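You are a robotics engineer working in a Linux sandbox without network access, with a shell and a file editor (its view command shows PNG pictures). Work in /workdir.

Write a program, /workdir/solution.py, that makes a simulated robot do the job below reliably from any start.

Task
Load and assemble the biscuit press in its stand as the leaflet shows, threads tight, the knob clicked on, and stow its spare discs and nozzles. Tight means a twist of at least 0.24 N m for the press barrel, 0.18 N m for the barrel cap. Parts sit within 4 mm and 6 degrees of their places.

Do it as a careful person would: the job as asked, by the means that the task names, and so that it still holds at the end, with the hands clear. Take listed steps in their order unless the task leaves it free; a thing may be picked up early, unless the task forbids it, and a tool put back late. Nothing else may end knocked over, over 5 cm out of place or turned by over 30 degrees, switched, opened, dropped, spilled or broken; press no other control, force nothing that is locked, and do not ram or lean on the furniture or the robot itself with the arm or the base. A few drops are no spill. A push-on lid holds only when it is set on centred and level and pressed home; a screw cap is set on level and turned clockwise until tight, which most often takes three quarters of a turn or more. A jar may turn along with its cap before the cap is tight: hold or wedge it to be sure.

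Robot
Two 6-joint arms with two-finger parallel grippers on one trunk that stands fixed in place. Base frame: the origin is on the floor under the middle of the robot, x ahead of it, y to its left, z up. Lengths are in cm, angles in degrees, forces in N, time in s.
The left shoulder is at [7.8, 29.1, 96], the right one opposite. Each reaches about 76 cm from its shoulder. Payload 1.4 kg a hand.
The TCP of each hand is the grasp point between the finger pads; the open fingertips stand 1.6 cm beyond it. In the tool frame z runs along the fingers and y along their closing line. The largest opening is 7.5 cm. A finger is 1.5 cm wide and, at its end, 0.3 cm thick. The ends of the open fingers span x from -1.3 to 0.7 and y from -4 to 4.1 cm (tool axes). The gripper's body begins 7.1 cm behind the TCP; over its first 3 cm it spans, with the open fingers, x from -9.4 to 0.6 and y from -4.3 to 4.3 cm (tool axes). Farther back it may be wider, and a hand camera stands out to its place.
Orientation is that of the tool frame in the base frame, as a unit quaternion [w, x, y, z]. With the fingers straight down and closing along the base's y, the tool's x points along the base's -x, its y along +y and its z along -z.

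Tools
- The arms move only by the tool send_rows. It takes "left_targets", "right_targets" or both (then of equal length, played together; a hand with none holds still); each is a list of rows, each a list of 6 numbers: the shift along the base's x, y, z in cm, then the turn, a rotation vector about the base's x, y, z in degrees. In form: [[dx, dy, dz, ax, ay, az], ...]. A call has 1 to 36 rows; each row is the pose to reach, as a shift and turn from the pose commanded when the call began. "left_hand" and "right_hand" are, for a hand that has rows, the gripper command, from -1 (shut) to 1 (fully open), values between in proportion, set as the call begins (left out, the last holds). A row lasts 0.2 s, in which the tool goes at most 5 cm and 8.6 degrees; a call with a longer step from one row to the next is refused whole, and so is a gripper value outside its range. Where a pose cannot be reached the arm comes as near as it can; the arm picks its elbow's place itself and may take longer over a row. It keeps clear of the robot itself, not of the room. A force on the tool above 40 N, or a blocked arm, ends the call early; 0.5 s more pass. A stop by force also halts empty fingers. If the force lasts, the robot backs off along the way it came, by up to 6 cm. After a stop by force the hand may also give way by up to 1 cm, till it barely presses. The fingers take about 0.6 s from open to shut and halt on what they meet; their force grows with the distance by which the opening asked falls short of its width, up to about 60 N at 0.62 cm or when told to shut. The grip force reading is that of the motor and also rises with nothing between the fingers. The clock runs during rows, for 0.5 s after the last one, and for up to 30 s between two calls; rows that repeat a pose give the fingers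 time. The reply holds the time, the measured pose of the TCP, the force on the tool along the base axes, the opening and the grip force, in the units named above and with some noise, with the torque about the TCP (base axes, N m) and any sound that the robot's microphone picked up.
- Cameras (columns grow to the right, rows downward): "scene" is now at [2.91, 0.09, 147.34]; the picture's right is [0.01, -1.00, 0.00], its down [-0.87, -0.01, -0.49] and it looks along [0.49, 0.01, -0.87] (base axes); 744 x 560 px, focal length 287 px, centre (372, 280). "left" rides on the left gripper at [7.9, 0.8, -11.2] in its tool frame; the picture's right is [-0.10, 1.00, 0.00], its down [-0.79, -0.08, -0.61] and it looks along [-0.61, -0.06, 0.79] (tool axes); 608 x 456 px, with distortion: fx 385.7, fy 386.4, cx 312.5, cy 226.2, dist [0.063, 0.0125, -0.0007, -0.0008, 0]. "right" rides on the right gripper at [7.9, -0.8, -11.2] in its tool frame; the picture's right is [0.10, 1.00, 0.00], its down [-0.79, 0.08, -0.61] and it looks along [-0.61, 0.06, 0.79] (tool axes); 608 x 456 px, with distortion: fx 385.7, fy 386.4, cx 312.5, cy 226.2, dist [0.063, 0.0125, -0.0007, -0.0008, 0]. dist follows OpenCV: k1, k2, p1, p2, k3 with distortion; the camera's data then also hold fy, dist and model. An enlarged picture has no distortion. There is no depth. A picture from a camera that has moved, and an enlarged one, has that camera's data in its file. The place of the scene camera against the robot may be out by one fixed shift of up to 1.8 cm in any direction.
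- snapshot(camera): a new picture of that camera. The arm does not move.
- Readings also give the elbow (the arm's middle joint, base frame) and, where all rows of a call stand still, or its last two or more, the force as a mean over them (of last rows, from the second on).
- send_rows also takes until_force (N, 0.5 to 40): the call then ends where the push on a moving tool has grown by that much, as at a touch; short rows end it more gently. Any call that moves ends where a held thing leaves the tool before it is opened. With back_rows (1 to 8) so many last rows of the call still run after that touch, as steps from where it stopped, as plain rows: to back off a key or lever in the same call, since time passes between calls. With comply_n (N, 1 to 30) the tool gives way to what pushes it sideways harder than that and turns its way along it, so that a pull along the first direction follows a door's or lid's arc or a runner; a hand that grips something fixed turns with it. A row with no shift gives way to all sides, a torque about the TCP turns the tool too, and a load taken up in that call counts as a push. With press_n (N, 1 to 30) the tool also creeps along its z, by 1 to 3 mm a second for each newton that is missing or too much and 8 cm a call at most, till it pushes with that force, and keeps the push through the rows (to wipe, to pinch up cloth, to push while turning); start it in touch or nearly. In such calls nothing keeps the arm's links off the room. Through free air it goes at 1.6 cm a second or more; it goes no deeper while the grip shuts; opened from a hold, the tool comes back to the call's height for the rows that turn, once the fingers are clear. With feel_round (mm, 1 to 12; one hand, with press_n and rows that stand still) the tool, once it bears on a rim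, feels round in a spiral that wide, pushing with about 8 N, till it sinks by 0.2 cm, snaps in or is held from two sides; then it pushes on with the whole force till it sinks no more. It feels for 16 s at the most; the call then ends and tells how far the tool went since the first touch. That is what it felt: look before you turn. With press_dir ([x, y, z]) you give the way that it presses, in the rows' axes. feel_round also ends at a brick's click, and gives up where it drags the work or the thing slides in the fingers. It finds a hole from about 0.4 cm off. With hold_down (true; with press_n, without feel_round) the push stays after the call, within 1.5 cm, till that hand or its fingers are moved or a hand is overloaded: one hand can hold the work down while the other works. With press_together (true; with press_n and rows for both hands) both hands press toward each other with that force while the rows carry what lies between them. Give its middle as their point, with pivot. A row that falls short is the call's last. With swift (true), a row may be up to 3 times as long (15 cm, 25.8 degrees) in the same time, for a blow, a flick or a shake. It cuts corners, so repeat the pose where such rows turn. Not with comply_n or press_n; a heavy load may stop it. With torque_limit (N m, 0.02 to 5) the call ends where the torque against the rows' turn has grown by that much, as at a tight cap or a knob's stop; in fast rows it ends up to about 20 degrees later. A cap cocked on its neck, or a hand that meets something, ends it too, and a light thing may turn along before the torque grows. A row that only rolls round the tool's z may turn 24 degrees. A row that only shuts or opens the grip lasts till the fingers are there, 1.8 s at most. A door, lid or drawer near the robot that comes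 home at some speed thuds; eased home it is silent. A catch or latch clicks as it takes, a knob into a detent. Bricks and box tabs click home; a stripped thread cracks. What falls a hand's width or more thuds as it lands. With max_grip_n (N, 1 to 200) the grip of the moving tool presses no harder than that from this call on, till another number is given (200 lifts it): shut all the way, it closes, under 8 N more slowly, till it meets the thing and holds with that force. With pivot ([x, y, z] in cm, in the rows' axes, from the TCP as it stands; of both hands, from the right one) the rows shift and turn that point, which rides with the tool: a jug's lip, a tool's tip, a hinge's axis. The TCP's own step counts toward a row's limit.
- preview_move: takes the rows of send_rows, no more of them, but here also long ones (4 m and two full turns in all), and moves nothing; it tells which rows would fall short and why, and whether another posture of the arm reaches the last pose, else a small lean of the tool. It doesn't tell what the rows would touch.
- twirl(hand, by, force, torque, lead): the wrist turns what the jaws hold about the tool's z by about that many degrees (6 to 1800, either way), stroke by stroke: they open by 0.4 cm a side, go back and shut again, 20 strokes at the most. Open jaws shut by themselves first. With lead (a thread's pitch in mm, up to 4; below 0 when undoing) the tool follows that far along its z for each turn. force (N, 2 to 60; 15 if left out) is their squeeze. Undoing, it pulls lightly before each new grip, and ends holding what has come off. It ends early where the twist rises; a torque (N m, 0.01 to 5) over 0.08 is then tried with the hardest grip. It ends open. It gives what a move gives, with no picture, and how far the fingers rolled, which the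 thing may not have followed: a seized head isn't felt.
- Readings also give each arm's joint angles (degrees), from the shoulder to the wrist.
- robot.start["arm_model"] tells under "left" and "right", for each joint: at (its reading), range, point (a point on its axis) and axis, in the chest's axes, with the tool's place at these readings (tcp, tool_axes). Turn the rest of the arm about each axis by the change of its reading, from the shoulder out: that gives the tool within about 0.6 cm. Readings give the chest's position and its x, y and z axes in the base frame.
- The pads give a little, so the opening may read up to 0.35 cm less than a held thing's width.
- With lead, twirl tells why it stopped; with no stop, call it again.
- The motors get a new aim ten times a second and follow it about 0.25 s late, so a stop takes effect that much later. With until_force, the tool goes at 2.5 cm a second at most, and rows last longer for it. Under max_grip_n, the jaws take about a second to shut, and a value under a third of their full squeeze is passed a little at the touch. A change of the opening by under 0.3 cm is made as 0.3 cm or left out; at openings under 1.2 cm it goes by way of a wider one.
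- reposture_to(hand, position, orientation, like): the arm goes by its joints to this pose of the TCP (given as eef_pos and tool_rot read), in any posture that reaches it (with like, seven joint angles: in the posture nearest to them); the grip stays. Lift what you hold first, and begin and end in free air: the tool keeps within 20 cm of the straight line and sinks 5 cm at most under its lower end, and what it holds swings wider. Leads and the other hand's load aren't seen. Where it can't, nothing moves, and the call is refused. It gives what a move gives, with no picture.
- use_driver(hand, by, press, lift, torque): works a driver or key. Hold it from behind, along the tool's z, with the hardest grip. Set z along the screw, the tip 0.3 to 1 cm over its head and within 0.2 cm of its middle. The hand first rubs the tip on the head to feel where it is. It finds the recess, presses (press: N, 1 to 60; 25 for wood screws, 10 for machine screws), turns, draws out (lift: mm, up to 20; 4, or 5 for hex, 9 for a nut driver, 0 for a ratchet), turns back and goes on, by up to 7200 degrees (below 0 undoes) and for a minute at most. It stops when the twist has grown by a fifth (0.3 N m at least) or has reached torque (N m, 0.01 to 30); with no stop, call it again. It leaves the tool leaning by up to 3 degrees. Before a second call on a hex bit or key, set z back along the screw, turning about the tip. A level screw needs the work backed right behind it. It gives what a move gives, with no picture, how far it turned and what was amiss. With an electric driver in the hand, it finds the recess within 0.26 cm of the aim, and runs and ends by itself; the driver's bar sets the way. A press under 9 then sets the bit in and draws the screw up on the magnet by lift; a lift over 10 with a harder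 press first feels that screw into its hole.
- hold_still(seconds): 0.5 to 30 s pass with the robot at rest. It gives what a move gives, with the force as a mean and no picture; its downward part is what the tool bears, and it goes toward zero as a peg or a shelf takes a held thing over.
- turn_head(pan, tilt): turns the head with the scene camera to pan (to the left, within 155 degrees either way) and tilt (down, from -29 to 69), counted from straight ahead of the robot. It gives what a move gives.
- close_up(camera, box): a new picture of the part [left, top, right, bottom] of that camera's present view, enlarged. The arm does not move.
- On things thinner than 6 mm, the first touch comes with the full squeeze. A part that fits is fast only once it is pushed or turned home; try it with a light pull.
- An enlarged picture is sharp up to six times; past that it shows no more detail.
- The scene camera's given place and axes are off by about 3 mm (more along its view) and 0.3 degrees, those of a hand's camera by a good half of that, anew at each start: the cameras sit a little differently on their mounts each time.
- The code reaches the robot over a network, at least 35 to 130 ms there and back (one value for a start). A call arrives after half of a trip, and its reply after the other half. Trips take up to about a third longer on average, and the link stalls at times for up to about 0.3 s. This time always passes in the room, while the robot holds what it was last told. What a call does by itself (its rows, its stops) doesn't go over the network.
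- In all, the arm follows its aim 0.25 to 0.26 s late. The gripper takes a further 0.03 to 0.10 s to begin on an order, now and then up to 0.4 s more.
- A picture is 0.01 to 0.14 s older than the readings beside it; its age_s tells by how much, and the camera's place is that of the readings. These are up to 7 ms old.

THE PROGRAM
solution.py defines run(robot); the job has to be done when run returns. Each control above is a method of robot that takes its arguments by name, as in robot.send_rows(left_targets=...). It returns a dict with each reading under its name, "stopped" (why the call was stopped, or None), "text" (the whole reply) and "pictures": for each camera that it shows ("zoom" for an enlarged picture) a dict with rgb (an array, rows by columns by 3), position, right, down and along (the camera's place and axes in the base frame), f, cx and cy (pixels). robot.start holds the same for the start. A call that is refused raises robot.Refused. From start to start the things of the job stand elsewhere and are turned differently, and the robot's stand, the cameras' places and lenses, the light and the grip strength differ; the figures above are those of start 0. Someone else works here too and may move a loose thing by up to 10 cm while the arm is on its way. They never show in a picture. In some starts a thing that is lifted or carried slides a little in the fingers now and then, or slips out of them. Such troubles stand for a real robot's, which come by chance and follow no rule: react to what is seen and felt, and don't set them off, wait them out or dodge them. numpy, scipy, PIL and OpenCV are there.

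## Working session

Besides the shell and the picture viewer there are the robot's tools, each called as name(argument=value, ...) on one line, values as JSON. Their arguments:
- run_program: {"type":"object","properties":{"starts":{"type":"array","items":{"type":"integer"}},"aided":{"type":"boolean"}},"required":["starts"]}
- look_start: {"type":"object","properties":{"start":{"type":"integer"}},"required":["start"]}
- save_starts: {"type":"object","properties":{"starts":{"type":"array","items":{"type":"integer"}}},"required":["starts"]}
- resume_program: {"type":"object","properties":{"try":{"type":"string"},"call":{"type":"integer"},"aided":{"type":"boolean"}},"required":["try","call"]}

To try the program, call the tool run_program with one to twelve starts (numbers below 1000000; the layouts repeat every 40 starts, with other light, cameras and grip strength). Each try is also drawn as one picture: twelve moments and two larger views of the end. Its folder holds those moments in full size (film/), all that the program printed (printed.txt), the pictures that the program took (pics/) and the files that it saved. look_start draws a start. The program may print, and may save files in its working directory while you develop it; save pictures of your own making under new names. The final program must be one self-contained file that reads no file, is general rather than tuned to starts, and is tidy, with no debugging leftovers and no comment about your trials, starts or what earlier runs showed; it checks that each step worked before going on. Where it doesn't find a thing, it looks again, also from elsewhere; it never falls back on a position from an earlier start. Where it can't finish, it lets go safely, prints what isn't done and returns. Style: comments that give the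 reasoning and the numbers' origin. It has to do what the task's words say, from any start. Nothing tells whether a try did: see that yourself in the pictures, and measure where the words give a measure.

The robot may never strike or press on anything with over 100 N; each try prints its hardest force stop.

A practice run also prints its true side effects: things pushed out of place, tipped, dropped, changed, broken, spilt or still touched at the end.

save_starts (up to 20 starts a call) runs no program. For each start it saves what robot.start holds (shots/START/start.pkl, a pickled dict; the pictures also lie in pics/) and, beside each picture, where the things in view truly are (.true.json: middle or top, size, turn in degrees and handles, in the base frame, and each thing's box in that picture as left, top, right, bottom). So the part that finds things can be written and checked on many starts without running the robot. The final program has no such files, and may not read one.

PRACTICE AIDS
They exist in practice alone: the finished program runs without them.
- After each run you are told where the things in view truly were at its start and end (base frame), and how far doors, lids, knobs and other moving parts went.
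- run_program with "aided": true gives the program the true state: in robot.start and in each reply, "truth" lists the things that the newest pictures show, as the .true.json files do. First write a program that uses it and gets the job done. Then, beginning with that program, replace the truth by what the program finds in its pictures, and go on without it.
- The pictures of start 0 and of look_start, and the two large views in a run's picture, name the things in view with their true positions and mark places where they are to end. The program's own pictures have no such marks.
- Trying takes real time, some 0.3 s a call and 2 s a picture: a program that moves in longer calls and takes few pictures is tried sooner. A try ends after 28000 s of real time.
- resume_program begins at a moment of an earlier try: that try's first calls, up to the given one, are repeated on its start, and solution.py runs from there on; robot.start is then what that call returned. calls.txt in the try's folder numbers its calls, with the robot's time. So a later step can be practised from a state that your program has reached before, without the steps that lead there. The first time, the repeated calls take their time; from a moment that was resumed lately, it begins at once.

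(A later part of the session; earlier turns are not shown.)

```bash
cd /workdir && cat src/i_handle.py
```

```text
# ---------------------------------------------------------------------------
# Handling: picking a part up, and setting it down or into its place.
# ---------------------------------------------------------------------------

HOVER = 4.0         # a hand stops this far above its work to look


def spiral(count, pitch):
    """The shift for a further try at a hole. The tries spread evenly, like the seeds in a sunflower."""
    return about(2, 137.5 * count) @ X * pitch * np.sqrt(count)


class Grasp:
    """One way to move a part: the arm, the tool's pose in the part's frame, the opening that the part
    asks for, and the part's pose where it is let go."""

    def __init__(self, arm, grip, width, target, cost):
        self.arm, self.grip, self.width, self.target, self.cost = arm, grip, width, target, cost


class Handler(World):
    def grip_costs(self, arm, poses, grips, opening, rise, bodies):
        """What each grip costs on a part at each pose, there and on the way up from there."""
        tools, balls = poses[:, None] @ grips, hand_balls(opening)
        costs = self.room.cost(arm, tools, balls, bodies) + (angle_from_down(tools[..., :3, 2]) / 31) ** 2
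        for height in (1.5, rise):
            fine = np.isfinite(costs)
            above = drawn_up(tools[fine], height)
            blind = self.room.open_view(arm, above, tools[fine][:, :3, 3]) < 8
            costs[fine] += 0.4 * self.room.cost(arm, above, balls, bodies) + 1.5 * blind
        return costs

    def plan(self, part, source, targets, rise, choice, target_costs=0.0):
        """The best grasp that takes a part from the source pose to one of the targets by one of a choice of grips,
        or None. The part's symmetry leaves the hand's direction free at either end, so each is chosen by itself."""
        (grips, costs, width), alike = choice, likenesses(part)
        sources, ends = source @ alike, (np.array(targets)[:, None] @ alike).reshape(-1, 4, 4)
        best, others = None, self.room.bodies(part)
        for arm in self.arms:
            take = self.grip_costs(arm, sources, grips, min(width + 2, FULL_OPENING), HOVER + 1, others + [Body(part.solids, source)])
            fine = np.isfinite(take)
            take[fine] += 0.4 * self.room.cost(arm, (sources[:, None] @ grips)[fine], hand_balls(width), others)      # once shut
            usable = np.isfinite(take).any(0)
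            if not usable.any():
                continue
            put = self.grip_costs(arm, ends, grips[usable], width + 0.8, rise, others)
            put += np.repeat(np.broadcast_to(target_costs, len(targets)), len(alike))[:, None]
            total = costs[usable] + take[:, usable].min(0) + put.min(0)
            k = total.argmin()
            if np.isfinite(total[k]) and (best is None or total[k] < best.cost):
                turn = alike[take[:, usable][:, k].argmin()]
                best = Grasp(arm, turn @ grips[usable][k], width, ends[put[:, k].argmin()] @ inv(turn), total[k])
        return best

    def free_spots(self, part):
        """Upright poses on bare table, well apart from each other and from all things."""
        room = self.room
        xy = np.stack(np.meshgrid(np.arange(24, 62, 2.0), np.arange(-36, 42, 2.0)), -1).reshape(-1, 2)
        points = np.c_[xy, np.full(len(xy), room.table + 0.3)]
        space = np.min([gaps_to(body, points, np.zeros(len(xy))) for body in room.bodies(part)] + [room.look_up(room.bare, xy)], axis=0)
        worth = np.minimum(space - part.radius, 5) - 0.06 * norm(xy - (part.middle + self.stand.middle)[:2] / 2, axis=1)
        worth[space < part.radius + 1.2] = -np.inf
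        spots = []
        while len(spots) < 14 and np.isfinite(worth.max()):
            spots.append(pose((*xy[worth.argmax()], room.table)))
            worth[norm(xy - spots[-1][:2, 3], axis=1) < 7] = -np.inf
        return spots

    def pedestal(self):
        rack = self.parts["drying block"]
        return [] if rack.pose is None else [rack.pose @ pose((*PEDESTAL, 2.2))]

    def lies_flat(self, part, T):
        """Whether a part is a disc that lies face down, and not on the pedestal, which its rim overhangs."""
        return part.height < 0.5 and abs(T[2, 2]) > 0.97 and all(norm((T - top)[:3, 3]) > 1.5 for top in self.pedestal())

    def grip_choices(self, part, T, target):
        """The kinds of grip, best first, in which a part at pose T can be set into its place."""
        lying_down = abs(T[2, 2]) < 0.7
        if self.lies_flat(part, T):
            return [flat_grips(part)]
        if abs(target[2, 2]) < 0.5:     # the pads square up a disc best by its faces
            return [face_grips(part)] * int(lying_down) + [rim_grips(part, 135)]
        # A barrel that is held askew can't be set on its thread level enough.
        return [] if lying_down and part.name == "barrel" else [rim_grips(part, 45)]

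    def stage(self, part, target, rise):
        """Stands a part upright on a free spot from which a hand can take it on to the target.
        Where no hand can do that in one go, lays it on its side in a way that makes it possible."""
        def cost(source, end, height, choice):
            return getattr(self.plan(part, source, [end], height, choice), "cost", np.inf)

        spots = self.free_spots(part) + self.pedestal() * (part.name in ("blue disc", "yellow disc"))
        onward = np.array([cost(spot, target, rise, self.grip_choices(part, spot, target)[0]) for spot in spots])
        anyhow = flat_grips(part) if self.lies_flat(part, part.pose) else rim_grips(part, 172.5, anywhere=True)
        grasp = self.plan(part, part.pose, spots, HOVER, anyhow, onward) if spots else None
        sides = [(spots[k] @ upright((0, 0, 0), yaw) @ rest, k) for k in np.argsort(onward)[:5] for yaw in range(0, 360, 45)
                 for rest in resting_poses(part) if abs(rest[2, 2]) < 0.5]
        if grasp is None and sides:
            further = [onward[k] + cost(side, spots[k], HOVER, rim_grips(part, 75, anywhere=True)) for side, k in sides]
            grasp = self.plan(part, part.pose, [side for side, _ in sides], HOVER, anyhow, np.minimum(further, 60))
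        if grasp is None:
            raise Failure(f"no hand can take the {part.name} where it lies")
        self.pick(part, grasp)
        self.set_down(grasp.arm, grasp.target)

    def set_down(self, arm, target):
        part = arm.load
        self.bring(arm, lifted(target, 2.5) @ inv(arm.hold))
        self.sight_load(arm, self.picture(arm.name))
        arm.settle(lifted(target, 0.8) @ inv(arm.hold), tolerance=(0.15, 0.4))
        self.lower(arm, lifted(target, -0.3) @ inv(arm.hold))
        self.release(arm, arm.opening + 1.6, HOVER)
        part.pose = pose((*part.pose[:2, 3], target[2, 3]), target[:3, :3])

    def sight_loose(self, arm, picture, part, shift, reach):
        """Fits a part that stands free; whatever it stands on is taken to have moved with it."""
        before = part.pose
        found = self.sight(arm, picture, part, lying(shift, 8, 0.3 if part.tilt < 5 or part.name == "barrel" else 2), reach)
        for other in self.room.bodies(part):
            if part.carrier and part.carrier in (other, other.carrier):
                other.pose = pose((part.pose - before)[:3, 3] * (1, 1, 0)) @ other.pose
        return found

    def pick(self, part, grasp):
        arm = grasp.arm
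        arm.set_fingers(min(grasp.width + 2, FULL_OPENING))

        def hover_and_look(shift, reach):
            self.bring(arm, drawn_up(part.pose @ grasp.grip, HOVER + 1))
            return self.sight_loose(arm, self.picture(arm.name), part, shift, reach)

        too_flat = angle_from_down((part.pose @ grasp.grip @ arm.mount)[:3, 2]) > 55       # no view to measure by
        if too_flat or not hover_and_look(1.0, 2.5):
            if not any(self.sight_loose(arm, picture, part, 1.0, 2.5) for picture in self.views(arm, part.middle, 24, 2)):
                part.not_at.append(part.middle)
                raise Failure(f"the {part.name} is not where it was")
            hover_and_look(0.3, 0.8)
        arm.settle(drawn_up(part.pose @ grasp.grip, 2.5), tolerance=(0.15, 0.4))
        arm.line(part.pose @ grasp.grip, 0.6)
        self.sight_loose(arm, self.picture(arm.name), part, 0.3, 0.8)
        arm.settle(part.pose @ grasp.grip, tolerance=(0.1, 0.15))
        if self.lies_flat(part, part.pose):        # its rim is only 4 mm high, so the fingertips feel for what it lies on
            self.lower(arm, lifted(part.pose @ grasp.grip, -0.25))
        arm.set_fingers(0, part.squeeze)
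        if not -min(part.give, grasp.width / 2) < arm.opening - grasp.width < 0.3:
            raise Failure(f"the fingers did not close on the {part.name}")
        # The pads centre the part between them.
        arm.hold = inv(arm.tool()) @ part.pose
        arm.hold[1, 3] -= apply(arm.hold, Z * part.grip)[1]
        arm.load, arm.taken_from, arm.held_width = part, part.pose, arm.opening
        part.held, part.seat, part.carrier, part.laid_out = True, None, None, None
        arm.line(drawn_up(arm.tool(), HOVER), 0.8)

    def release(self, arm, opening, rise):
        part = arm.load
        part.pose, part.held, arm.load = arm.tool() @ arm.hold, False, None
        arm.set_fingers(min(opening, FULL_OPENING), part.squeeze)
        arm.line(drawn_up(arm.tool(), rise), 0.8)

    def lower(self, arm, tool, rim=0.0, hop=0.07):
        """Lowers the hand in short steps until it is at the pose tool or bears on something, and returns
        the height that is left. Above a rim of the given height the wrist keeps the load over its goal.
        Should it hang on that rim, it hops along a spiral: sliding would only drag the loose work along."""
        foot = arm.hold[:3, 3] if arm.load else TIP
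        goal, hops, stuck, lowest = apply(tool, foot), 0, 0, np.inf
        while True:
            height = apply(arm.tool(), foot)[2] - goal[2]
            stuck, lowest = (0, height) if height < lowest - 0.1 else (stuck + 1, lowest)
            bears, inside = stuck > 1 and arm.touches or stuck > 3, height < max(rim - 0.6, 0.3)
            if height < 0.05 or bears and (inside or rim < 0.5 or hops == 6):
                return height
            rise = -min(0.5 if inside else 0.3, height + 0.1) - 0.25 * stuck      # a stuck joint needs a longer pull
            if bears:
                hops, lowest, rise = hops + 1, np.inf, max(0.5, rim + 0.3 - height)
            wander = spiral(hops, hop)
            if inside:
                arm.line(pose(wander + Z * (height + rise)) @ tool, 0.25)
            else:
                arm.follow([arm.by_wrist(arm.solve(lifted(arm.tool(), rise)), foot, goal + wander)])

    def aim(self, arm, seat, height, receiver):
        """Brings the load over its seat at a height, correcting by what the hand's camera sees of both.
        Returns the seat, moved to where the part that receives the load is seen to be."""
        part = arm.load
        self.bring(arm, self.look_out(arm, lifted(self.stand.pose @ seat, height + 1.5) @ inv(arm.hold), seat, receiver))
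        received = receiver is None or receiver.name == "barrel"        # its clear wall hardly shows from above
        for look in range(4):
            picture = self.picture(arm.name)
            if not self.sight_stand(arm, picture) and not look:
                raise Failure("the stand is not where it was")
            if receiver:
                if self.sight(arm, picture, receiver, spread((0.05, 0.05, 0.03), (0.8, 0.8, 1) if receiver.name == "plunger" else 0.3), 0.4):
                    receiver.seat, received = inv(self.stand.pose) @ receiver.pose, True
                seat = pose(np.r_[apply(receiver.seat, Z * receiver.height)[:2], seat[2, 3]], seat[:3, :3])
            self.sight_load(arm, picture)
            target = lifted(self.stand.pose @ seat, height)
            miss = (part.pose - target)[:3, 3]
            if norm(miss[:2]) > 1.5:
                arm.line(lifted(target, 1) @ inv(arm.hold))
            arm.settle(target @ inv(arm.hold), arm.hold[:3, 3], (0.1, 0.3))
            if look and norm(miss) < 0.5:
                break
        if not received:
            raise Failure(f"the {receiver.name} is not seen in its place")
        return seat

    def gauge(self, arm):
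        """Looks at the stand and the load together. Returns the picture, and whether it shows the load."""
        picture = self.picture(arm.name)
        self.sight_stand(arm, picture)
        return picture, self.sight_load(arm, picture)
```

```bash
cd /workdir && cat src/j_job.py
```

```text
# ---------------------------------------------------------------------------
# The job.
# ---------------------------------------------------------------------------

PUSH = 12.0     # N. The loose stand turns along at 0.2 N m; pushed down like this it holds 0.7 N m.
STRIDE = 10.0   # degrees between two looks at the twist, which grows by 0.04 N m a degree once a thread is home


class Step:
    """One picture of the leaflet. seat: the part's place in the stand's frame; short: how far above that the
    hand ends its way down; entry: how much higher again the part is clear of what it goes into;
    twist: what a thread is tightened to, in N m."""

    def __init__(self, name, seat, short, entry, receiver=None, twist=0.0, click=False, rim=None, slack=0.4):
        self.name, self.seat, self.short, self.entry = name, seat, short, entry
        self.receiver, self.twist, self.click, self.rim, self.slack = receiver, twist, click, rim or entry, slack
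        self.set_on = lifted(seat, short) if twist or click else seat       # where it rests before it is made fast


STEPS = [
    Step("ring", pose((*SOCKET, BOARD)), 0, 0.6, slack=0.3),
    Step("red disc", pose((*SOCKET, 2.6)), 1.4, 0, "ring"),
    Step("barrel", pose((*SOCKET, 3.0)), 0.6, 0.2, "ring", twist=0.48),
    Step("dough", pose((*SOCKET, 3.0)), 8.0, 2.0, "barrel", slack=0.8),
    Step("plunger", pose((*SOCKET, 8.0)), 0, 5.0, "barrel", slack=2),
    Step("cap", pose((*SOCKET, 12.05)), 0.6, 4.55, "plunger", twist=0.36, rim=3.4, slack=0.8),
    Step("knob", pose((*SOCKET, 16.05)), 0.3, 0.85, "plunger", click=True, slack=0.45),
    Step("blue disc", on_edge(*SLOTS[0], BOARD), 0.7, 0.9, slack=0.5),
    Step("yellow disc", on_edge(*SLOTS[1], BOARD), 0.7, 0.9, slack=0.5),
    Step("first nozzle", pose((*PEGS[0], BOARD)), 0, 1.2),
    Step("second nozzle", pose((*PEGS[1], BOARD)), 0, 1.2)]


def clockwise(T, degrees):
    return T @ upright((0, 0, 0), -np.asarray(degrees, float))


class Job(Handler):
    def turning_range(self, part, at):
        """The arm, the grip at the start of a stroke and the stroke's length with which a part is best turned."""
        grips, costs, _ = rim_grips(part, 30)
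        costs = costs + (angle_from_down(grips[:, :3, 2]) / 31) ** 2       # a tilted hand has to swing round as it turns
        turns, options = np.arange(0, 360, STRIDE), []
        for arm in self.arms:
            each = self.grip_costs(arm, clockwise(at, turns), grips, part.width + 1.2, HOVER, self.room.bodies(part))
            for count in range(3, 19):
                total = costs + np.mean([np.roll(each, -k, 0) for k in range(count + 1)], axis=0) + 30 / count
                first, grip = np.unravel_index(total.argmin(), total.shape)
                options.append((total.min(), arm, clockwise(pose(), turns[first]) @ grips[grip], count * STRIDE))
        cost, *choice = min(options, key=lambda option: option[0])
        if not np.isfinite(cost):
            raise Failure(f"no hand has room to turn the {part.name}")
        return choice

    def stroke(self, arm, at, grip, length, twist, idle, felt):
        """Turns what the hand grips by up to length degrees, pushing down: in one go while the thread runs free,
        then bit by bit. idle collects what the twist reads on a free thread. Returns the angle and the twist at the end."""
        turned, stopped = 0.0, False
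        while turned < length and felt < twist:
            further = min(turned + (STRIDE / 4 if felt > 0.12 else STRIDE if stopped or felt > 0.06 else length), length)
            path = arm.solve(clockwise(at, np.linspace(turned, further, max(int((further - turned) / 5), 3) + 1)) @ grip)
            try:
                arm.bear_down(path, PUSH, **{"torque_limit": 0.3} if further - turned > STRIDE else {})
            except Stopped:
                if further - turned <= STRIDE:
                    raise
                turned, stopped = max(-wrap(heading((inv(at) @ arm.tool() @ inv(grip))[:3, 0]) + 90) + 90, 0), True
                continue
            turned, stopped, reading = further, False, arm.read("moment")[2]
            felt = reading - np.median(idle)
            if felt < 0.12:
                idle.append(reading)
        return turned, felt

    def screw(self, step, part):
        """Turns a part that sits on its thread until it is tight, taking a new grip for each stroke."""
        def place():
            return self.stand.pose @ lifted(step.seat, step.short / 2)
        part.seat = lifted(step.seat, step.short / 2)
        arm, grip, length = self.turning_range(part, place())
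        arm.set_fingers(part.width + 1.2)
        self.bring(arm, lifted(place() @ grip, HOVER))
        self.sight_work(arm, part)
        arm.settle(lifted(place() @ grip, 2), tolerance=(0.15, 0.4))
        arm.line(place() @ grip, 0.6)
        total, idle, felt = 0.0, [0.07], 0.0
        while felt < step.twist:
            if total > 1800:
                raise Failure(f"the {part.name} does not take its thread")
            if total:
                arm.follow(arm.solve(clockwise(place(), np.linspace(length, 0, int(length / 7) + 2)[1:]) @ grip))
            self.sight_work(arm, part)
            arm.settle(place() @ grip, tolerance=(0.1, 0.2))
            arm.set_fingers(0, 45)
            turned, felt = self.stroke(arm, place(), grip, length, step.twist, idle, felt)
            total += turned
            arm.play([arm.rest(arm.joints)] * 2)
            arm.set_fingers(part.width + 1.2, 45)
        arm.line(lifted(arm.tool(), HOVER), 0.8)
        self.check(arm, part, step.seat)

    def side_grips(self, back=0.0, up=0.0):
        """Tool poses all round the rod, in the 2.5 cm between cap and knob, with the fingers' slanted edges
        flat on the cap and their upper corners 0.65 cm past the rod's axis; or so far back and up from there."""
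        cap, R = self.parts["cap"], about(2, np.arange(0, 360, 5)) @ about(1, 54) @ DOWN
        return pose(cap.pose[:3, 3] + Z * (cap.height + up) - R @ TIP_CORNERS[0] - (0.15 + back) * unit(R[:, :, 2] * (1, 1, 0)), R)

    def pushes(self, up):
        """Tool poses, leaning by up to 45 degrees, with the lowest corner of the shut fingertips so far above the knob."""
        knob = self.parts["knob"]
        leans = [(a, b, 0) for a in range(-45, 46, 15) for b in range(-45, 46, 15) if np.hypot(a, b) <= 45]
        R = (about(2, np.arange(0, 360, 15))[:, None] @ rot(leans) @ DOWN).reshape(-1, 3, 3)
        corners = np.array([R @ corner for corner in TIP_CORNERS])
        return pose(apply(knob.pose, Z * knob.height) + up * Z - corners[corners[..., 2].argmin(0), np.arange(len(R))], R)

    def share_out(self):
        """Which arm holds the rod with which side grip, and which pushes the knob with which push."""
        room, options = self.room, []
        others = room.bodies(*(self.parts[name] for name in ("cap", "plunger", "knob")))
        for holder, pusher in (self.arms, self.arms[::-1]):
            holds = sum(room.cost(holder, T, hand_balls(3), others, 2) for T in (self.side_grips(), self.side_grips(4, 1.5)))
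            for grip in np.flatnonzero(np.isfinite(holds))[::2]:
                room.busy = {holder: arm_balls(holder, holder.solve(self.side_grips()[grip, None]), hand_balls(0.7))}
                costs = sum(room.cost(pusher, self.pushes(up), hand_balls(0), room.bodies(self.parts["knob"]), 4) for up in (0, 3))
                fine = np.isfinite(costs)
                costs[fine] += [holds[grip] + (angle_from_down(T[:3, 2]) / 25) ** 2 + (25 / pusher.hardest_push(pusher.solve(T))) ** 8
                                for T in self.pushes(0)[fine]]
                options.append((costs.min(), holder, grip, pusher, costs.argmin()))
        room.busy = {}
        cost, *choice = min(options, key=lambda option: option[0], default=[np.inf])
        if not np.isfinite(cost):
            raise Failure("the hands cannot both get at the knob")
        return choice

    def clamp_rod(self, arm, grip):
        """Pinches the rod with the fingers resting on the cap. A push on the knob then goes into the cap, not the dough."""
        arm.set_fingers(3)
        self.bring(arm, self.side_grips(4, 1.5)[grip])
        for opening, back, up in ((3, 2.5, 0.5), (3, 0, 0.4), (1.5, 0, 0.3)):
            arm.set_fingers(opening)
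            picture = self.picture(arm.name)
            self.sight_stand(arm, picture)
            self.sight(arm, picture, self.parts["cap"], spread(0.05, 0.3), 0.4)
            arm.settle(self.side_grips(back, up)[grip], tolerance=(0.1, 0.2))
        self.lower(arm, self.side_grips(0, -0.15)[grip])
        arm.set_fingers(0)
        if arm.opening < 0.3:
            raise Failure("the fingers missed the rod")

    def push_knob(self, arm, push):
        """Pushes on the knob with the shut fingertips, harder and harder. Tells whether it was heard to snap on."""
        arm.set_fingers(0, 20)
        self.bring(arm, self.pushes(3)[push])
        self.sight_work(arm, self.parts["knob"])
        arm.settle(self.pushes(1)[push], tolerance=(0.15, 0.3))
        self.lower(arm, self.pushes(-0.3)[push])
        q = arm.joints
        forces = np.linspace(8, min(arm.hardest_push(q), 34), 7)        # it takes about 19 N
        snapped = any("snap" in arm.bear_down([q, q], force)["text"] for force in forces)
        arm.play([arm.rest(q)] * 2)
        return snapped

    def click_on(self):
        holder, grip, pusher, push = self.share_out()
        try:
            self.clamp_rod(holder, grip)
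            self.room.busy[holder] = arm_balls(holder, holder.joints[None], hand_balls(holder.opening))
            snapped = self.push_knob(pusher, push)
        finally:
            self.back_off(pusher)
            self.park(pusher)
            self.room.busy = {}
            if norm(step_between(holder.tool(), self.side_grips()[grip])[:3]) < 4:      # it has to come out sideways
                holder.set_fingers(3)
                holder.line(lifted(holder.tool(), 0.4))
                holder.line(self.side_grips(4, 1.5)[grip], 0.8)
        if not snapped:
            raise Failure("the knob did not snap on")

    def take(self, step, part):
        """Picks a part up in a grip that suits its place, if need be after moving it to a better spot."""
        for _ in range(5):
            target = self.stand.pose @ lifted(step.seat, step.short + 0.4 * (step.entry == 0))
            for choice in self.grip_choices(part, part.pose, target):
                grasp = self.plan(part, part.pose, [target], step.entry + HOVER, choice)
                if grasp:
                    self.pick(part, grasp)
                    return grasp, inv(target) @ grasp.target
            self.stage(part, target, step.entry + HOVER)
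        raise Failure(f"no hand can take the {part.name} to its place")

    def insert(self, arm, step, goal):
        """Lowers the load into its place; where it sticks, it is lifted out and aimed anew, a little to one side."""
        for count in range(5):
            goal = self.aim(arm, goal, step.entry + 0.8, self.parts.get(step.receiver))
            left = self.lower(arm, pose(spiral(count, 0.05)) @ self.stand.pose @ goal @ inv(arm.hold), step.rim, 0.08 + 0.015 * count)
            if step.entry <= 2:     # over so short a way a part may just have slid or tipped between the pads
                if not self.gauge(arm)[1] and step.name == "dough":
                    raise Failure("the dough has tipped in the fingers")
                left = (arm.load.pose - self.stand.pose @ goal)[2, 3]
            if left < step.slack:
                return goal
            arm.line(lifted(arm.tool(), step.entry + 1.5 - left), 0.5)
        raise Failure(f"the {step.name} does not go in")

    def set_on_thread(self, arm, goal):
        """Lowers the barrel until its thread catches. That happens a mere 0.2 cm below the ring's rim, too little
        to go by. A light pull tells for sure, for the ring then comes along."""
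        ring = self.parts["ring"]

        def ring_height():
            picture, _ = self.gauge(arm)
            return track(picture, ring, spread((0.07, 0.07, 0.4), 0.3), neighbours(picture, ring, self.in_view(arm)), 0.4).pose[2, 3]
        goal = self.aim(arm, goal, 1.3, ring)
        at_rest = ring_height()
        for hop in range(10):
            target = pose(spiral(hop, 0.07)) @ self.stand.pose @ goal
            arm.settle(lifted(target, 0.7 if hop else 1.3) @ inv(arm.hold), arm.hold[:3, 3], (0.08, 0.3))
            self.lower(arm, lifted(target, -1) @ inv(arm.hold))
            touching = arm.joints
            arm.settle(lifted(arm.tool(), 0.5), arm.hold[:3, 3], (0.3, 0.1))        # the socket is 0.6 cm deep
            if ring_height() > at_rest + 0.2:
                self.lower(arm, lifted(arm.tool(touching), -0.2))
                return
            # The camera tells best in which direction the barrel's foot lies; the touch tells how far off.
            sight, tool = arm.hold[:3, 3] - arm.mount[:3, 3], arm.tool(touching)
            arm.hold = pose(sight * (target[2, 3] + 0.2 - (tool @ arm.hold)[2, 3]) / (tool[2, :3] @ sight)) @ arm.hold
        raise Failure("the barrel does not find its thread")

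    def set_on_rod(self, arm, goal):
        """Lowers the knob over the rod's end. The dough gives way under the plunger, so the hand gets down whether
        it has hit the hole or not; but a miss pushes back with some 4.5 N, a hit with 1 N at most."""
        for hop in range(12):
            if hop % 4 == 0:
                goal = self.aim(arm, goal, 1.65, self.parts["plunger"])
            target = pose(spiral(hop, 0.08)) @ self.stand.pose @ goal
            arm.settle(lifted(target, 1.25) @ inv(arm.hold), arm.hold[:3, 3], (0.06, 0.2))
            left = self.lower(arm, lifted(target, -0.15) @ inv(arm.hold))
            if left < 0.4 and arm.support() < 2.2 + 0.1 * hop:
                return
            arm.line(lifted(arm.tool(), 1.6 - left), 0.5)
        raise Failure("the knob does not find the rod")

    def put(self, step):
        part = self.parts[step.name]
        if part.name == "red disc" and norm(part.middle - self.parts["ring"].middle) < 1.5:
            return self.check(self.nudge(part), part, step.seat)
        grasp, turn = self.take(step, part)
        arm, goal = grasp.arm, lifted(step.seat, step.short) @ turn
        if part.name == "barrel":
            self.set_on_thread(arm, goal)
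        elif part.name == "knob":
            self.set_on_rod(arm, goal)
        elif part.name == "red disc":       # it is dropped in, with the lower corners of the fingertips just above the rim
            corner = apply(goal @ grasp.grip, TIP_CORNERS)[:, 2].min()
            goal = self.insert(arm, step, lifted(goal, max(step.seat[2, 3] + step.short + 0.05 - corner, 0)))
            arm.settle(self.stand.pose @ goal @ inv(arm.hold), arm.hold[:3, 3], (0.05, 0.3))
        else:
            self.insert(arm, step, goal)
        self.release(arm, grasp.width + 0.8, HOVER)
        self.check(arm, part, step.set_on @ turn)

    def sight_dropped(self, arm, picture, disc):
        """The pose of a disc dropped into the ring: flat, or hanging with one edge on the rim and the other in the hole.
        Deep shade blurs its edges there, so it is the red area that decides."""
        ring, view = self.parts["ring"], inv(picture.pose)
        others = [body for body in neighbours(picture, ring, self.in_view(arm)) if body is not disc]
        at = Fit(picture, ring, spread(0.1, 0.3), others).slide(0.4).refine().pose
        outline = picture.pixel(apply(at, ring.corners))
        grid = np.stack(np.meshgrid(*np.linspace(outline.min(0), outline.max(0), 60).T), -1)
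        red = cv2.morphologyEx((sample(picture.likeness("red"), grid) > 0.6).astype(np.uint8), cv2.MORPH_OPEN, np.ones((3, 3), np.uint8))
        if not red.any():
            return None
        red, rays = cv2.fillConvexPoly(red, cv2.convexHull(cv2.findNonZero(red)), 1).ravel() > 0, picture.rays(grid)
        behind = cast([(ring.solids, view @ at)] + [(body.solids, view @ body.pose) for body in others], rays)[0]

        def overlap(T):
            shown = cast([(disc.solids, view @ T)], rays)[0] < behind
            return (shown & red).sum() / (shown | red).sum()
        flat = [pose((shift, 0, 0.4)) for shift in (0, 0.08)]
        hanging = [pose((shift, 0, 1.1), about(1, -21)) @ pose(-0.2 * Z) for shift in (0.15, 0.35)]
        best = max((at @ upright((0, 0, 0), a) @ T for a in range(0, 360, 30) for T in flat + hanging), key=overlap)
        return best if overlap(best) > 0.75 else None

    def sight_seated(self, arm, picture, part):
        """Fits a part in its seat and returns its pose, or None if it is not seen there."""
        if part.name == "red disc":
            return self.sight_dropped(arm, picture, part)
        if part.name == "dough":        # the barrel's wall blurs its edges, but its colour shows through
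            others = [body for body in neighbours(picture, part, self.in_view(arm)) if body is not self.parts["barrel"]]
            veiled = Fit(picture, Body([turned("veiled", 2.2, part.height, 1.6)], pose(part.middle - Z * part.height / 2)), EXACT, others)
            return part.pose if veiled.colour_share(0) > 0.65 else None
        lean = 1.5 if part.name in ("plunger", "knob") else 3       # the barrel and the rod leave these little play
        return part.pose if self.sight(arm, picture, part, spread(0.25, lean), 0.6) else None

    def check(self, arm, part, seat):
        """Makes sure that a part sits in a seat; what one look doubts, two more decide. No seat lets a part lean
        by over 5 degrees, and a look may add 3 to that."""
        part.seat, seen = seat, None
        self.move_with_stand()
        self.bring(arm, self.look_out(arm, arm.tool(), seat, part))
        for picture in chain([self.picture(arm.name)], self.views(arm, part.middle, 24, 2)):
            if not self.sight_stand(arm, picture):
                continue
            expected, found = part.pose, self.sight_seated(arm, picture, part)
            self.move_with_stand()
            if found is not None:
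                seen, off = found, inv(expected) @ found
                lean = abs(wrap(angle(off[:3, 2], Z), 180 if part.two_sided else 360))
                if norm(apply(off, Z * part.grip) - Z * part.grip) < 0.4 and lean < 8:
                    part.leads = []
                    return
        if part.name == "red disc" and seen is not None:
            part.pose, part.leads = seen, []
        else:
            part.leads.append(part.middle)
        part.seat, part.done = None, False
        raise Failure(f"the {part.name} is not seen in its place")

    def nudge(self, disc):
        """Pushes a disc that hangs on the ring's rim into the ring, by closing the fingers just above that rim."""
        ring = self.parts["ring"]
        R = about(2, heading(disc.pose[:3, 2]) + np.array([[90], [-90]])) @ about(1, np.arange(-30, 31, 10)) @ DOWN

        def tools(up):
            return pose(apply(ring.pose, Z * ring.height) + (up + 0.69 * np.abs(R[..., 2, :1])) * Z - R @ TIP, R).reshape(-1, 4, 4)
        costs = np.array([self.room.cost(arm, tools(0.1), hand_balls(6.4), self.room.bodies(disc, ring)) for arm in self.arms])
        side, k = np.unravel_index((costs + (angle_from_down(tools(0)[:, :3, 2]) / 22) ** 2).argmin(), costs.shape)
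        arm = self.arms[side]
        arm.set_fingers(6.4)
        self.bring(arm, tools(HOVER)[k])
        for up in (1.5, 0.1):
            self.sight_work(arm, ring)
            arm.settle(tools(up)[k], tolerance=(0.1, 0.1))
        arm.set_fingers(3.4, 10)
        arm.set_fingers(6.4, 10)
        arm.line(tools(HOVER)[k], 0.8)
        return arm

    def back_off(self, arm):
        """Lifts a hand until it is clear of all things."""
        for _ in range(4):
            if self.room.clearance(arm, arm.joints[None], self.balls(arm), self.room.bodies())[0] < 2:
                arm.line(drawn_up(arm.tool(), 2), 0.8)

    def free_hands(self):
        """Puts back what a hand still holds, lets go of all else, and lifts the hands clear."""
        for arm in self.arms:
            arm.play([arm.rest(arm.joints)] * 4)
            part = arm.load
            if arm.has_lost_load:
                part.leads.append(np.r_[(arm.tool() @ arm.hold)[:2, 3], self.room.table + 2])
                arm.load, part.held, part.pose = None, False, None
                arm.line(drawn_up(arm.tool(), 5))       # it may have landed on end right between the fingers
            elif part:
                self.back_off(arm)
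                self.set_down(arm, arm.taken_from)
            elif arm.read("finger_force") > 2:
                arm.set_fingers(min(arm.opening + 1.5, FULL_OPENING))
            self.back_off(arm)

    def recover(self, step):
        """After a mishap: frees the hands, and finds out anew where the parts of this step are."""
        part, holder = self.parts[step.name], max(self.arms, key=lambda arm: norm(arm.joints - PARKED))
        self.free_hands()
        self.look_round()
        if part.seat is not None or any(norm((place - (self.stand.pose @ step.seat)[:3, 3])[:2]) < 4 for place in part.leads):
            with suppress(Failure):
                self.check(holder, part, step.set_on if part.seat is None else part.seat)
        receiver = self.parts[STEPS[STEPS.index(step) - 1].name]        # the one part that no later one hides or locks in
        if part.seat is None and receiver.name == step.receiver and receiver.seat is not None:
            with suppress(Failure):
                self.check(holder, receiver, receiver.seat)

    def carry_out(self, step):
        part = self.parts[step.name]
        for arm in self.arms:
            arm.reset_aim()
        self.find_missing()     # all of them, for the arms can keep clear only of what is known
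        if part.pose is None:
            raise Failure(f"the {part.name} is nowhere to be seen")
        if part.seat is None:
            self.put(step)
        if step.twist:
            self.screw(step, part)
        if step.click:
            self.click_on()
        part.done = True

    def to_do(self):
        return [step for step in STEPS if not self.parts[step.name].done]

    def work(self):
        """Does the leaflet's first open step, again and again, until none is left or one keeps going wrong."""
        mishaps, failed = Counter(), None
        while self.to_do():
            try:
                if failed:
                    self.recover(failed)
                failed = None
                self.carry_out(self.to_do()[0])
            except Failure as failure:
                failed = failed or self.to_do()[0]
                mishaps[failed] += 1
                print(f"At the {failed.name}: {failure}.")
                if mishaps[failed] == 6:
                    return


def run(robot):
    job = Job(robot)
    for task in (job.survey, job.work):
        try:
            task()
        except Failure as failure:
            print(f"Stopped because {failure}.")
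            break
    try:
        job.free_hands()
        for arm in job.arms:
            job.park(arm)
    except Failure as failure:
        print(f"The hands are not clear: {failure}.")
    print(f"Not done: {', '.join(step.name for step in job.to_do())}." if job.to_do() else "The press is assembled.")
```

```bash
cd /workdir && ls dev runs | head -150 | tr '\n' ' '; echo; cat dev/mk.sh dev/ed.py dev/dbg.py dev/exp11.py dev/drop.py dev/log.sh
```

```text
dev: an1.py an10.py an11.py an12.py an13.py an14.py an15.py an16.py an17.py an18.py an19.py an2.pkl an2.py an20.py an21.py an22.py an23.py an24.py an25.py an26.py an27.py an28.py an3.py an4.pkl an4.py an5.py an6.py an7.pkl an7.py an8.py an9.py bar.py bar2.py base0.py chart.py dbg.py draw.py drop.py ed.py exp1.py exp10.py exp11.py exp12.py exp13.py exp14.py exp15.py exp16.py exp17.py exp18.py exp19.py exp2.py exp3.py exp4.py exp5.py exp6.py exp7.py exp8.py exp9.py fol.npy fol.py fol2.py fol3.py fol4.py guard.py hb.py hues.pkl ins.py kin0.py knobfit.py lib.py log.sh mk.sh models0.py mont.py ov.py plans.py red.py rests.py resume.txt ringz.py slot.py surv.py v.py why.py zoomfit.py  runs: 003_start1 004_start0 005_start9 006_start9 007_start9 008_start0 008_start1 008_start2 008_start3 009_start9 010_start9 011_start9 012_start9 013_start9 014_start9 015_start9 016_start9 017_start9 018_start9 019_start9 020_start9 021_start9 022_start9 023_start9 024_start9 025_start9 026_start9 027_start9 028_start9 029_start0 029_start1 030_start1 031_start1 032_start1 033_start1 034_start1 035_start1 036_start1 037_start1 038_start1 039_start1 040_start1 041_start1 042_start4 042_start5 043_start0 043_start1 043_start10 043_start11 043_start12 043_start13 043_start2 043_start3 043_start6 043_start7 043_start8 043_start9 044_start16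 044_start19 044_start22 044_start30 044_start5 
#!/bin/bash
# usage: mk.sh [dev file]  -> solution.py
cd /workdir; cat src/[a-z]_*.py > solution.py
for f in "$@"; do cat $f >> solution.py; done
python3 -c "compile(open('/workdir/solution.py').read(),'s','exec')"
def sub(f,a,b,n=1):
    f=f if '/' in f else __import__('glob').glob(f'/workdir/src/{f}_*.py')[0]
    s=open(f).read(); assert s.count(a)>=1,(f,a); assert n==0 or s.count(a)==1,('many',f,a); open(f,'w').write(s.replace(a,b))
def between(f,a,b,new):
    f=f if '/' in f else __import__('glob').glob(f'/workdir/src/{f}_*.py')[0]
    s=open(f).read(); i=s.index(a); j=s.index(b,i+1) if b else len(s); open(f,'w').write(s[:i]+new+s[j:])

# ---- development wrappers ----
import pickle,time,os,traceback,sys,glob
exec(open('/workdir/dev/draw.py').read())
np.set_printoptions(precision=2,suppress=True,linewidth=200)
LOGF=open('dbg.txt','w'); CALLS=[0]; W=[None]; FITS=[]; TIMES={}; T0=time.time()
_print=print
def dbg(*a): _print(f'[{CALLS[0]}]',*a,file=LOGF,flush=True)
_call=Link.call
def call(self,control,**k):
    t0=time.time(); r=_call(self,control,**k); TIMES[control]=TIMES.get(control,np.zeros(2))+(1,time.time()-t0)
    if control!='preview_move': CALLS[0]+=1
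    if r.get('stopped') or 'sound' in r.get('text','').lower() or 'hear' in r.get('text','').lower(): dbg('TEXT',control,r.get('stopped'),[l for l in r['text'].split('\n') if not l.startswith(('left_','right_','chest','head','t:'))])
    return r
Link.call=call
def wrapfit(name):
    f=getattr(World,name)
    def g(self,arm,picture,*a,**k):
        del FITS[:]; n=0; r=f(self,arm,picture,*a,**k)
        ft=(TRK[0] if name!='sight_fingers' else FITS[-1]) if FITS else None
        if ft is not None:
            dbg(' ',name,getattr(ft.body,'name','dough' if name=='sight_load' else '?'),r,f'sc {ft.score:.2f} '+'/'.join(f'{x.score:.2f}' for x in FITS)+f' col {ft.colour_share(0):.2f} seen {ft.seen:.0f} cam',ft.state[:6],'body',ft.state[6:])
            if name!='sight_fingers':
                cv2.imwrite(f'ov/{CALLS[0]:04d}.png',np.asarray(picture.shot['rgb'])[...,::-1])
                pickle.dump(dict(shot={k:v for k,v in picture.shot.items() if k!='rgb'},hue=self.hues[arm.name],start=ft.start,prior=ft.prior,state=ft.state,score=ft.score,truth=self.link.reading.get('truth'),stand=self.stand.pose,result=(r,ft.body.pose),name=getattr(ft.body,'name','dough'),held=ft.body.held,opening=arm.opening,
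                    others=[(getattr(b,'name','hand'),b.pose,b.held) for b in ft.others]),open(f"ov/{CALLS[0]:04d}_{len(picture.__dict__.get('dbgfits',[]))}.pkl",'wb'))
            picture.__dict__.setdefault('dbgfits',[]).append(ft)
            cv2.imwrite(f'ov/{CALLS[0]:04d}_{arm.name[0]}.jpg',overlay(picture.dbgfits,1.5,crop=False)[...,::-1])
        del FITS[:]
        return r
    setattr(World,name,g)
os.makedirs('ov',exist_ok=True)
_refine=Fit.refine
def refine(self):
    _refine(self); FITS.append(self); del FITS[:-40]; return self
Fit.refine=refine
TRK=[None]; _track=track
def track(*a,**k):
    TRK[0]=_track(*a,**k); return TRK[0]
wrapfit('sight'); wrapfit('sight_fingers'); wrapfit('sight_load')
VERB=[False]; JV=[False]; FOL=open('follows.pkl','wb')
_follow=Arm.follow
def follow(self,path,*a,**k):
    q0=self.joints; d0=self.drag.copy(); r=_follow(self,path,*a,**k)
    pickle.dump(dict(c=CALLS[0],arm=self.name,q0=q0,path=np.array(path),q=self.joints,drag=d0,F=self.read('contact_force'),load=self.load.name if self.load else None),FOL); FOL.flush()
    if VERB[0]: dbg('   follow at',(self.tool()@self.hold)[:3,3] if self.load else apply(self.tool(),TIP),'miss',step_between(self.tool(),self.tool(path[-1])),'F',self.read('contact_force'))
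    if JV[0]: dbg('   J want',path[-1]-q0,'miss',path[-1]-self.joints,'drag',self.drag[0],self.drag[1])
    return r
Arm.follow=follow
_settle=Arm.settle
def settle(self,T,point=TIP,*a,**k):
    c=CALLS[0]; _settle(self,T,point,*a,**k); dbg('  settle',CALLS[0]-c,'calls, miss',apply(T,point)-apply(self.tool(),point),step_between(self.tool(),T)[3:])
Arm.settle=settle
_sf=Arm.set_fingers
def sf(self,o,*a,**k):
    _sf(self,o,*a,**k); dbg('  fingers',o,'->',self.opening,self.read('finger_force'))
Arm.set_fingers=sf
def save(w,tag):
    st=dict(calls=CALLS[0],hues=w.hues,room={k:v for k,v in w.room.__dict__.items() if k not in('parts','busy')},overview=(w.overview.shot,w.overview.table_hue),
        parts={n:{k:(v.name if k=='carrier' and v else v) for k,v in p.__dict__.items() if k in('pose','seat','held','carrier','laid_out','done','not_at','leads')} for n,p in w.parts.items()},
        arms=[{k:(v.name if k=='load' and v else v) for k,v in a.__dict__.items() if k!='link'} for a in w.arms],
        extra={k:v for k,v in w.__dict__.items() if isinstance(v,(int,float,set,bool,np.ndarray))})
    pickle.dump(st,open(f'state_{CALLS[0]}.pkl','wb')); dbg('SAVED',tag)
def restore(cls,robot,path):
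    st=pickle.load(open(path,'rb'))
    pics=robot.start.get('pictures',{})
    for n in('left','right'): pics.setdefault(n,st['overview'][0])
    robot.start['pictures']=pics
    for k,v in (('chest position',[0.02,-0.02,96.0]),): robot.start.setdefault(k,v)
    w=cls(robot); w.hues=st['hues']; w.room.__dict__.update(st['room']); w.overview=Picture(*st['overview']); CALLS[0]=st['calls']; w.__dict__.update(st['extra'])
    for n,d in st['parts'].items(): w.parts[n].__dict__.update(d); w.parts[n].carrier=w.parts.get(d.get('carrier'))
    for a,d in zip(w.arms,st['arms']):
        a.__dict__.update(d); a.load=w.parts[d['load']] if d['load'] else None
    return w

def begin(cls,robot):
    if robot.start['t']>0:
        path=open('/workdir/dev/resume.txt').read().strip(); return restore(cls,robot,glob.glob('/workdir/runs/'+path)[0])
    w=cls(robot); w.survey(); dbg({n:(p.middle.round(1).tolist() if p.pose is not None else None) for n,p in w.parts.items()}); save(w,'survey'); return w
def tr(r,names):
    return ' '.join(f"{t['name'][-6:]}{t['centre']}y{t['yaw']:.0f}t{t['tilt']}" for t in r.get('truth',[]) if any(n in t['name'] for n in names))
def wraplog(cls,name,verb=False,show=lambda r:r):
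    f=getattr(cls,name)
    def g(self,*a,**k):
        old=VERB[0]; VERB[0]=verb or old; t=time.process_time()
        try: r=f(self,*a,**k)
        finally: VERB[0]=old
        dbg(name,show(r),f'{time.process_time()-t:.1f}s'); return r
    setattr(cls,name,g)
wraplog(Handler,'lower',True); wraplog(Job,'stroke'); wraplog(Job,'turning_range',show=lambda r:(r[0].name,angle(r[1][:3,2],-Z),r[2]))
wraplog(Job,'take',show=lambda r:(r[0].arm.name,round(r[0].cost,1),'tilt',angle((r[0].target@r[0].grip)[:3,2],-Z).round()))
_bd=Arm.bear_down
def bd(self,path,force,**k):
    r=_bd(self,path,force,**k); dbg('   bear',force,'z',self.tool()[2,3].round(2),'lag',(path[-1]-self.joints)[5].round(2),'F',self.read('contact_force'),'M',self.read('moment')); return r
Arm.bear_down=bd
def print(*a): _print(*a); dbg('PRINT',*a)
wraplog(World,'look_round',show=lambda r:{n[:6]:(p.middle.round().astype(int).tolist() if p.pose is not None else None) for n,p in W[0].parts.items() if p.seat is None}); wraplog(World,'find_missing',show=lambda r:[p.name for p in W[0].missing()]); wraplog(Job,'push_knob')
_co=Job.carry_out
def co(self,step):
    _co(self,step)
    dbg('DONE',step.name,f"t={self.link.reading['t']:.0f}",tr(self.link.reading,[step.name.split()[-1]])); save(self,step.name)
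Job.carry_out=co
_ss=Job.sight_seated
def ss(self,arm,picture,part):
    e=part.pose; del FITS[:]; r=_ss(self,arm,picture,part)
    if part.name in('dough','red disc'): cv2.imwrite(f'ov/{CALLS[0]:04d}.png',np.asarray(picture.shot['rgb'])[...,::-1])
    dbg('seated?',part.name,None if r is None else ((apply(r,Z*part.grip)-apply(e,Z*part.grip)),angle(e[:3,2],r[:3,2]).round(1)),np.array([f.score for f in FITS]) if FITS else ''); return r
Job.sight_seated=ss
_ga=Handler.gauge
def ga(self,arm):
    r=_ga(self,arm); dbg('gauge',arm.load.name,r[1],f'sc {TRK[0].score:.2f} load',(inv(self.stand.pose)@arm.load.pose)[:3,3],tr(self.link.reading,[arm.load.name.split()[-1]]+['end ring']*(arm.load.name=='barrel'))); return r
Handler.gauge=ga
wraplog(Arm,'support')
_sk=World.seek
def sk(self,part):
    if not part.leads: return
    L=np.array(part.leads); t=time.process_time(); _sk(self,part)
    dbg('SEEK',part.name,L.round().tolist(),'->',None if part.pose is None else (part.middle.round(1).tolist(),'tilt',round(part.tilt),'hd',round(heading(part.pose[:3,2]))),f'{time.process_time()-t:.0f}s',tr(self.link.reading,[part.name.split()[-1]])); save(self,'seek')
World.seek=sk
_sfa=search_fallen
def search_fallen(picture,part,room,bodies,place=None):
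    t=time.process_time(); fits=list(_sfa(picture,part,room,bodies,place)); best=sorted(fits,key=lambda f:-merit(f,part))[:3]
    dbg('  fallen',part.name,f'{time.process_time()-t:.0f}s',[(round(merit(f,part),2),round(f.score,2),apply(f.pose,Z*part.height/2).round(1).tolist(),round(angle(f.pose[:3,2],Z))) for f in best])
    k=f'ov/{CALLS[0]:04d}_f{len(glob.glob(f"ov/{CALLS[0]:04d}_f*.pk"))}'
    pickle.dump(dict(shot=picture.shot,hue=picture.table_hue,pose=picture.pose,part=part.name,place=place,truth=W[0].link.reading.get('truth'),room={k:v for k,v in room.__dict__.items() if k not in('parts','busy')},
        poses={n:p.pose for n,p in room.parts.items()},hand=[(b.solids[0].material,b.pose) for b in bodies if b.held],opening=[a.opening for a in W[0].arms]),open(k+'.pk','wb')) if not picture.shot['f']>500 or best else 0
    if best: cv2.imwrite(k+'.jpg',overlay(best[:1],1.5,crop=False)[...,::-1])
    return fits
_run=run; _Job=Job
def run(robot):
    global Job
    def make(robot):
        w=W[0]=begin(_Job,robot); w.survey=lambda:None; return w
    Job=make
    try: _run(robot)
    except Exception: dbg(traceback.format_exc())
    dbg('TIMES',{k:v.round().tolist() for k,v in TIMES.items()},'cpu',round(time.process_time()),'wall',round(time.time()-T0))
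    if W[0]:
        try:
            r=W[0].link.call('snapshot',camera='scene'); cv2.imwrite('end.png',np.asarray(W[0].enlarged(W[0].stand.middle+(4,0,0),(12,16)).shot['rgb'])[...,::-1])
        except Exception: pass

# ---- drop harness ----
DROP=dict(armed=False,done=set(),rng=None,p=0.5)
_pk=Handler.pick
def pk(self,part,grasp):
    _pk(self,part,grasp)
    if DROP['rng'] is None: DROP['rng']=np.random.default_rng(int(abs(sum(self.link.robot.start['left_joint angles']))*1000))
    DROP['armed']=part.name not in DROP['done'] and DROP['rng'].random()<DROP['p']; DROP['done'].add(part.name)
Handler.pick=pk
_fo=Arm.follow
def fo(self,path,*a,**k):
    if DROP['armed'] and self.load and norm((self.tool(path[-1])-self.tool())[:3,3])>8:
        DROP['armed']=False; r=DROP['rng']; pts=np.array([self.joints,*path]); u=r.uniform(0.1,0.75)*(len(pts)-1); i=int(u)
        q=pts[i]+(u-i)*(pts[i+1]-pts[i])+np.r_[0,0,0,r.uniform(-9,9,2),0]
        _fo(self,[*pts[1:i+1],q]); dbg('DROP',self.load.name,'at',(self.tool()@self.hold)[:3,3].round(1))
        self.play([self.aim]*3,self.opening+1.5,max_grip_n=200); self.play([self.aim]*8,0)
        raise Failure('test drop')
    return _fo(self,path,*a,**k)
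Arm.follow=fo
#!/bin/bash
# log.sh RUN [from to] : brief or full dbg log
f=$(ls -d /workdir/runs/$(printf %03d $1)_*${S:+start$S} | head -1)/dbg.txt
if [ -z "$2" ]; then grep -v -e '   bear' -e 'follow at' -e '  sight' -e '  settle' -e '  fingers' -e ' J want' -e '^  File' -e '^    ' -e SAVED $f | sed 's/np.float64//g' | cut -c1-220
else awk -F'[][]' -v a=$2 -v b=$3 '($2>=a&&$2<=b)' $f | sed 's/np.float64//g; s/  */ /g' | cut -c1-200; fi
```

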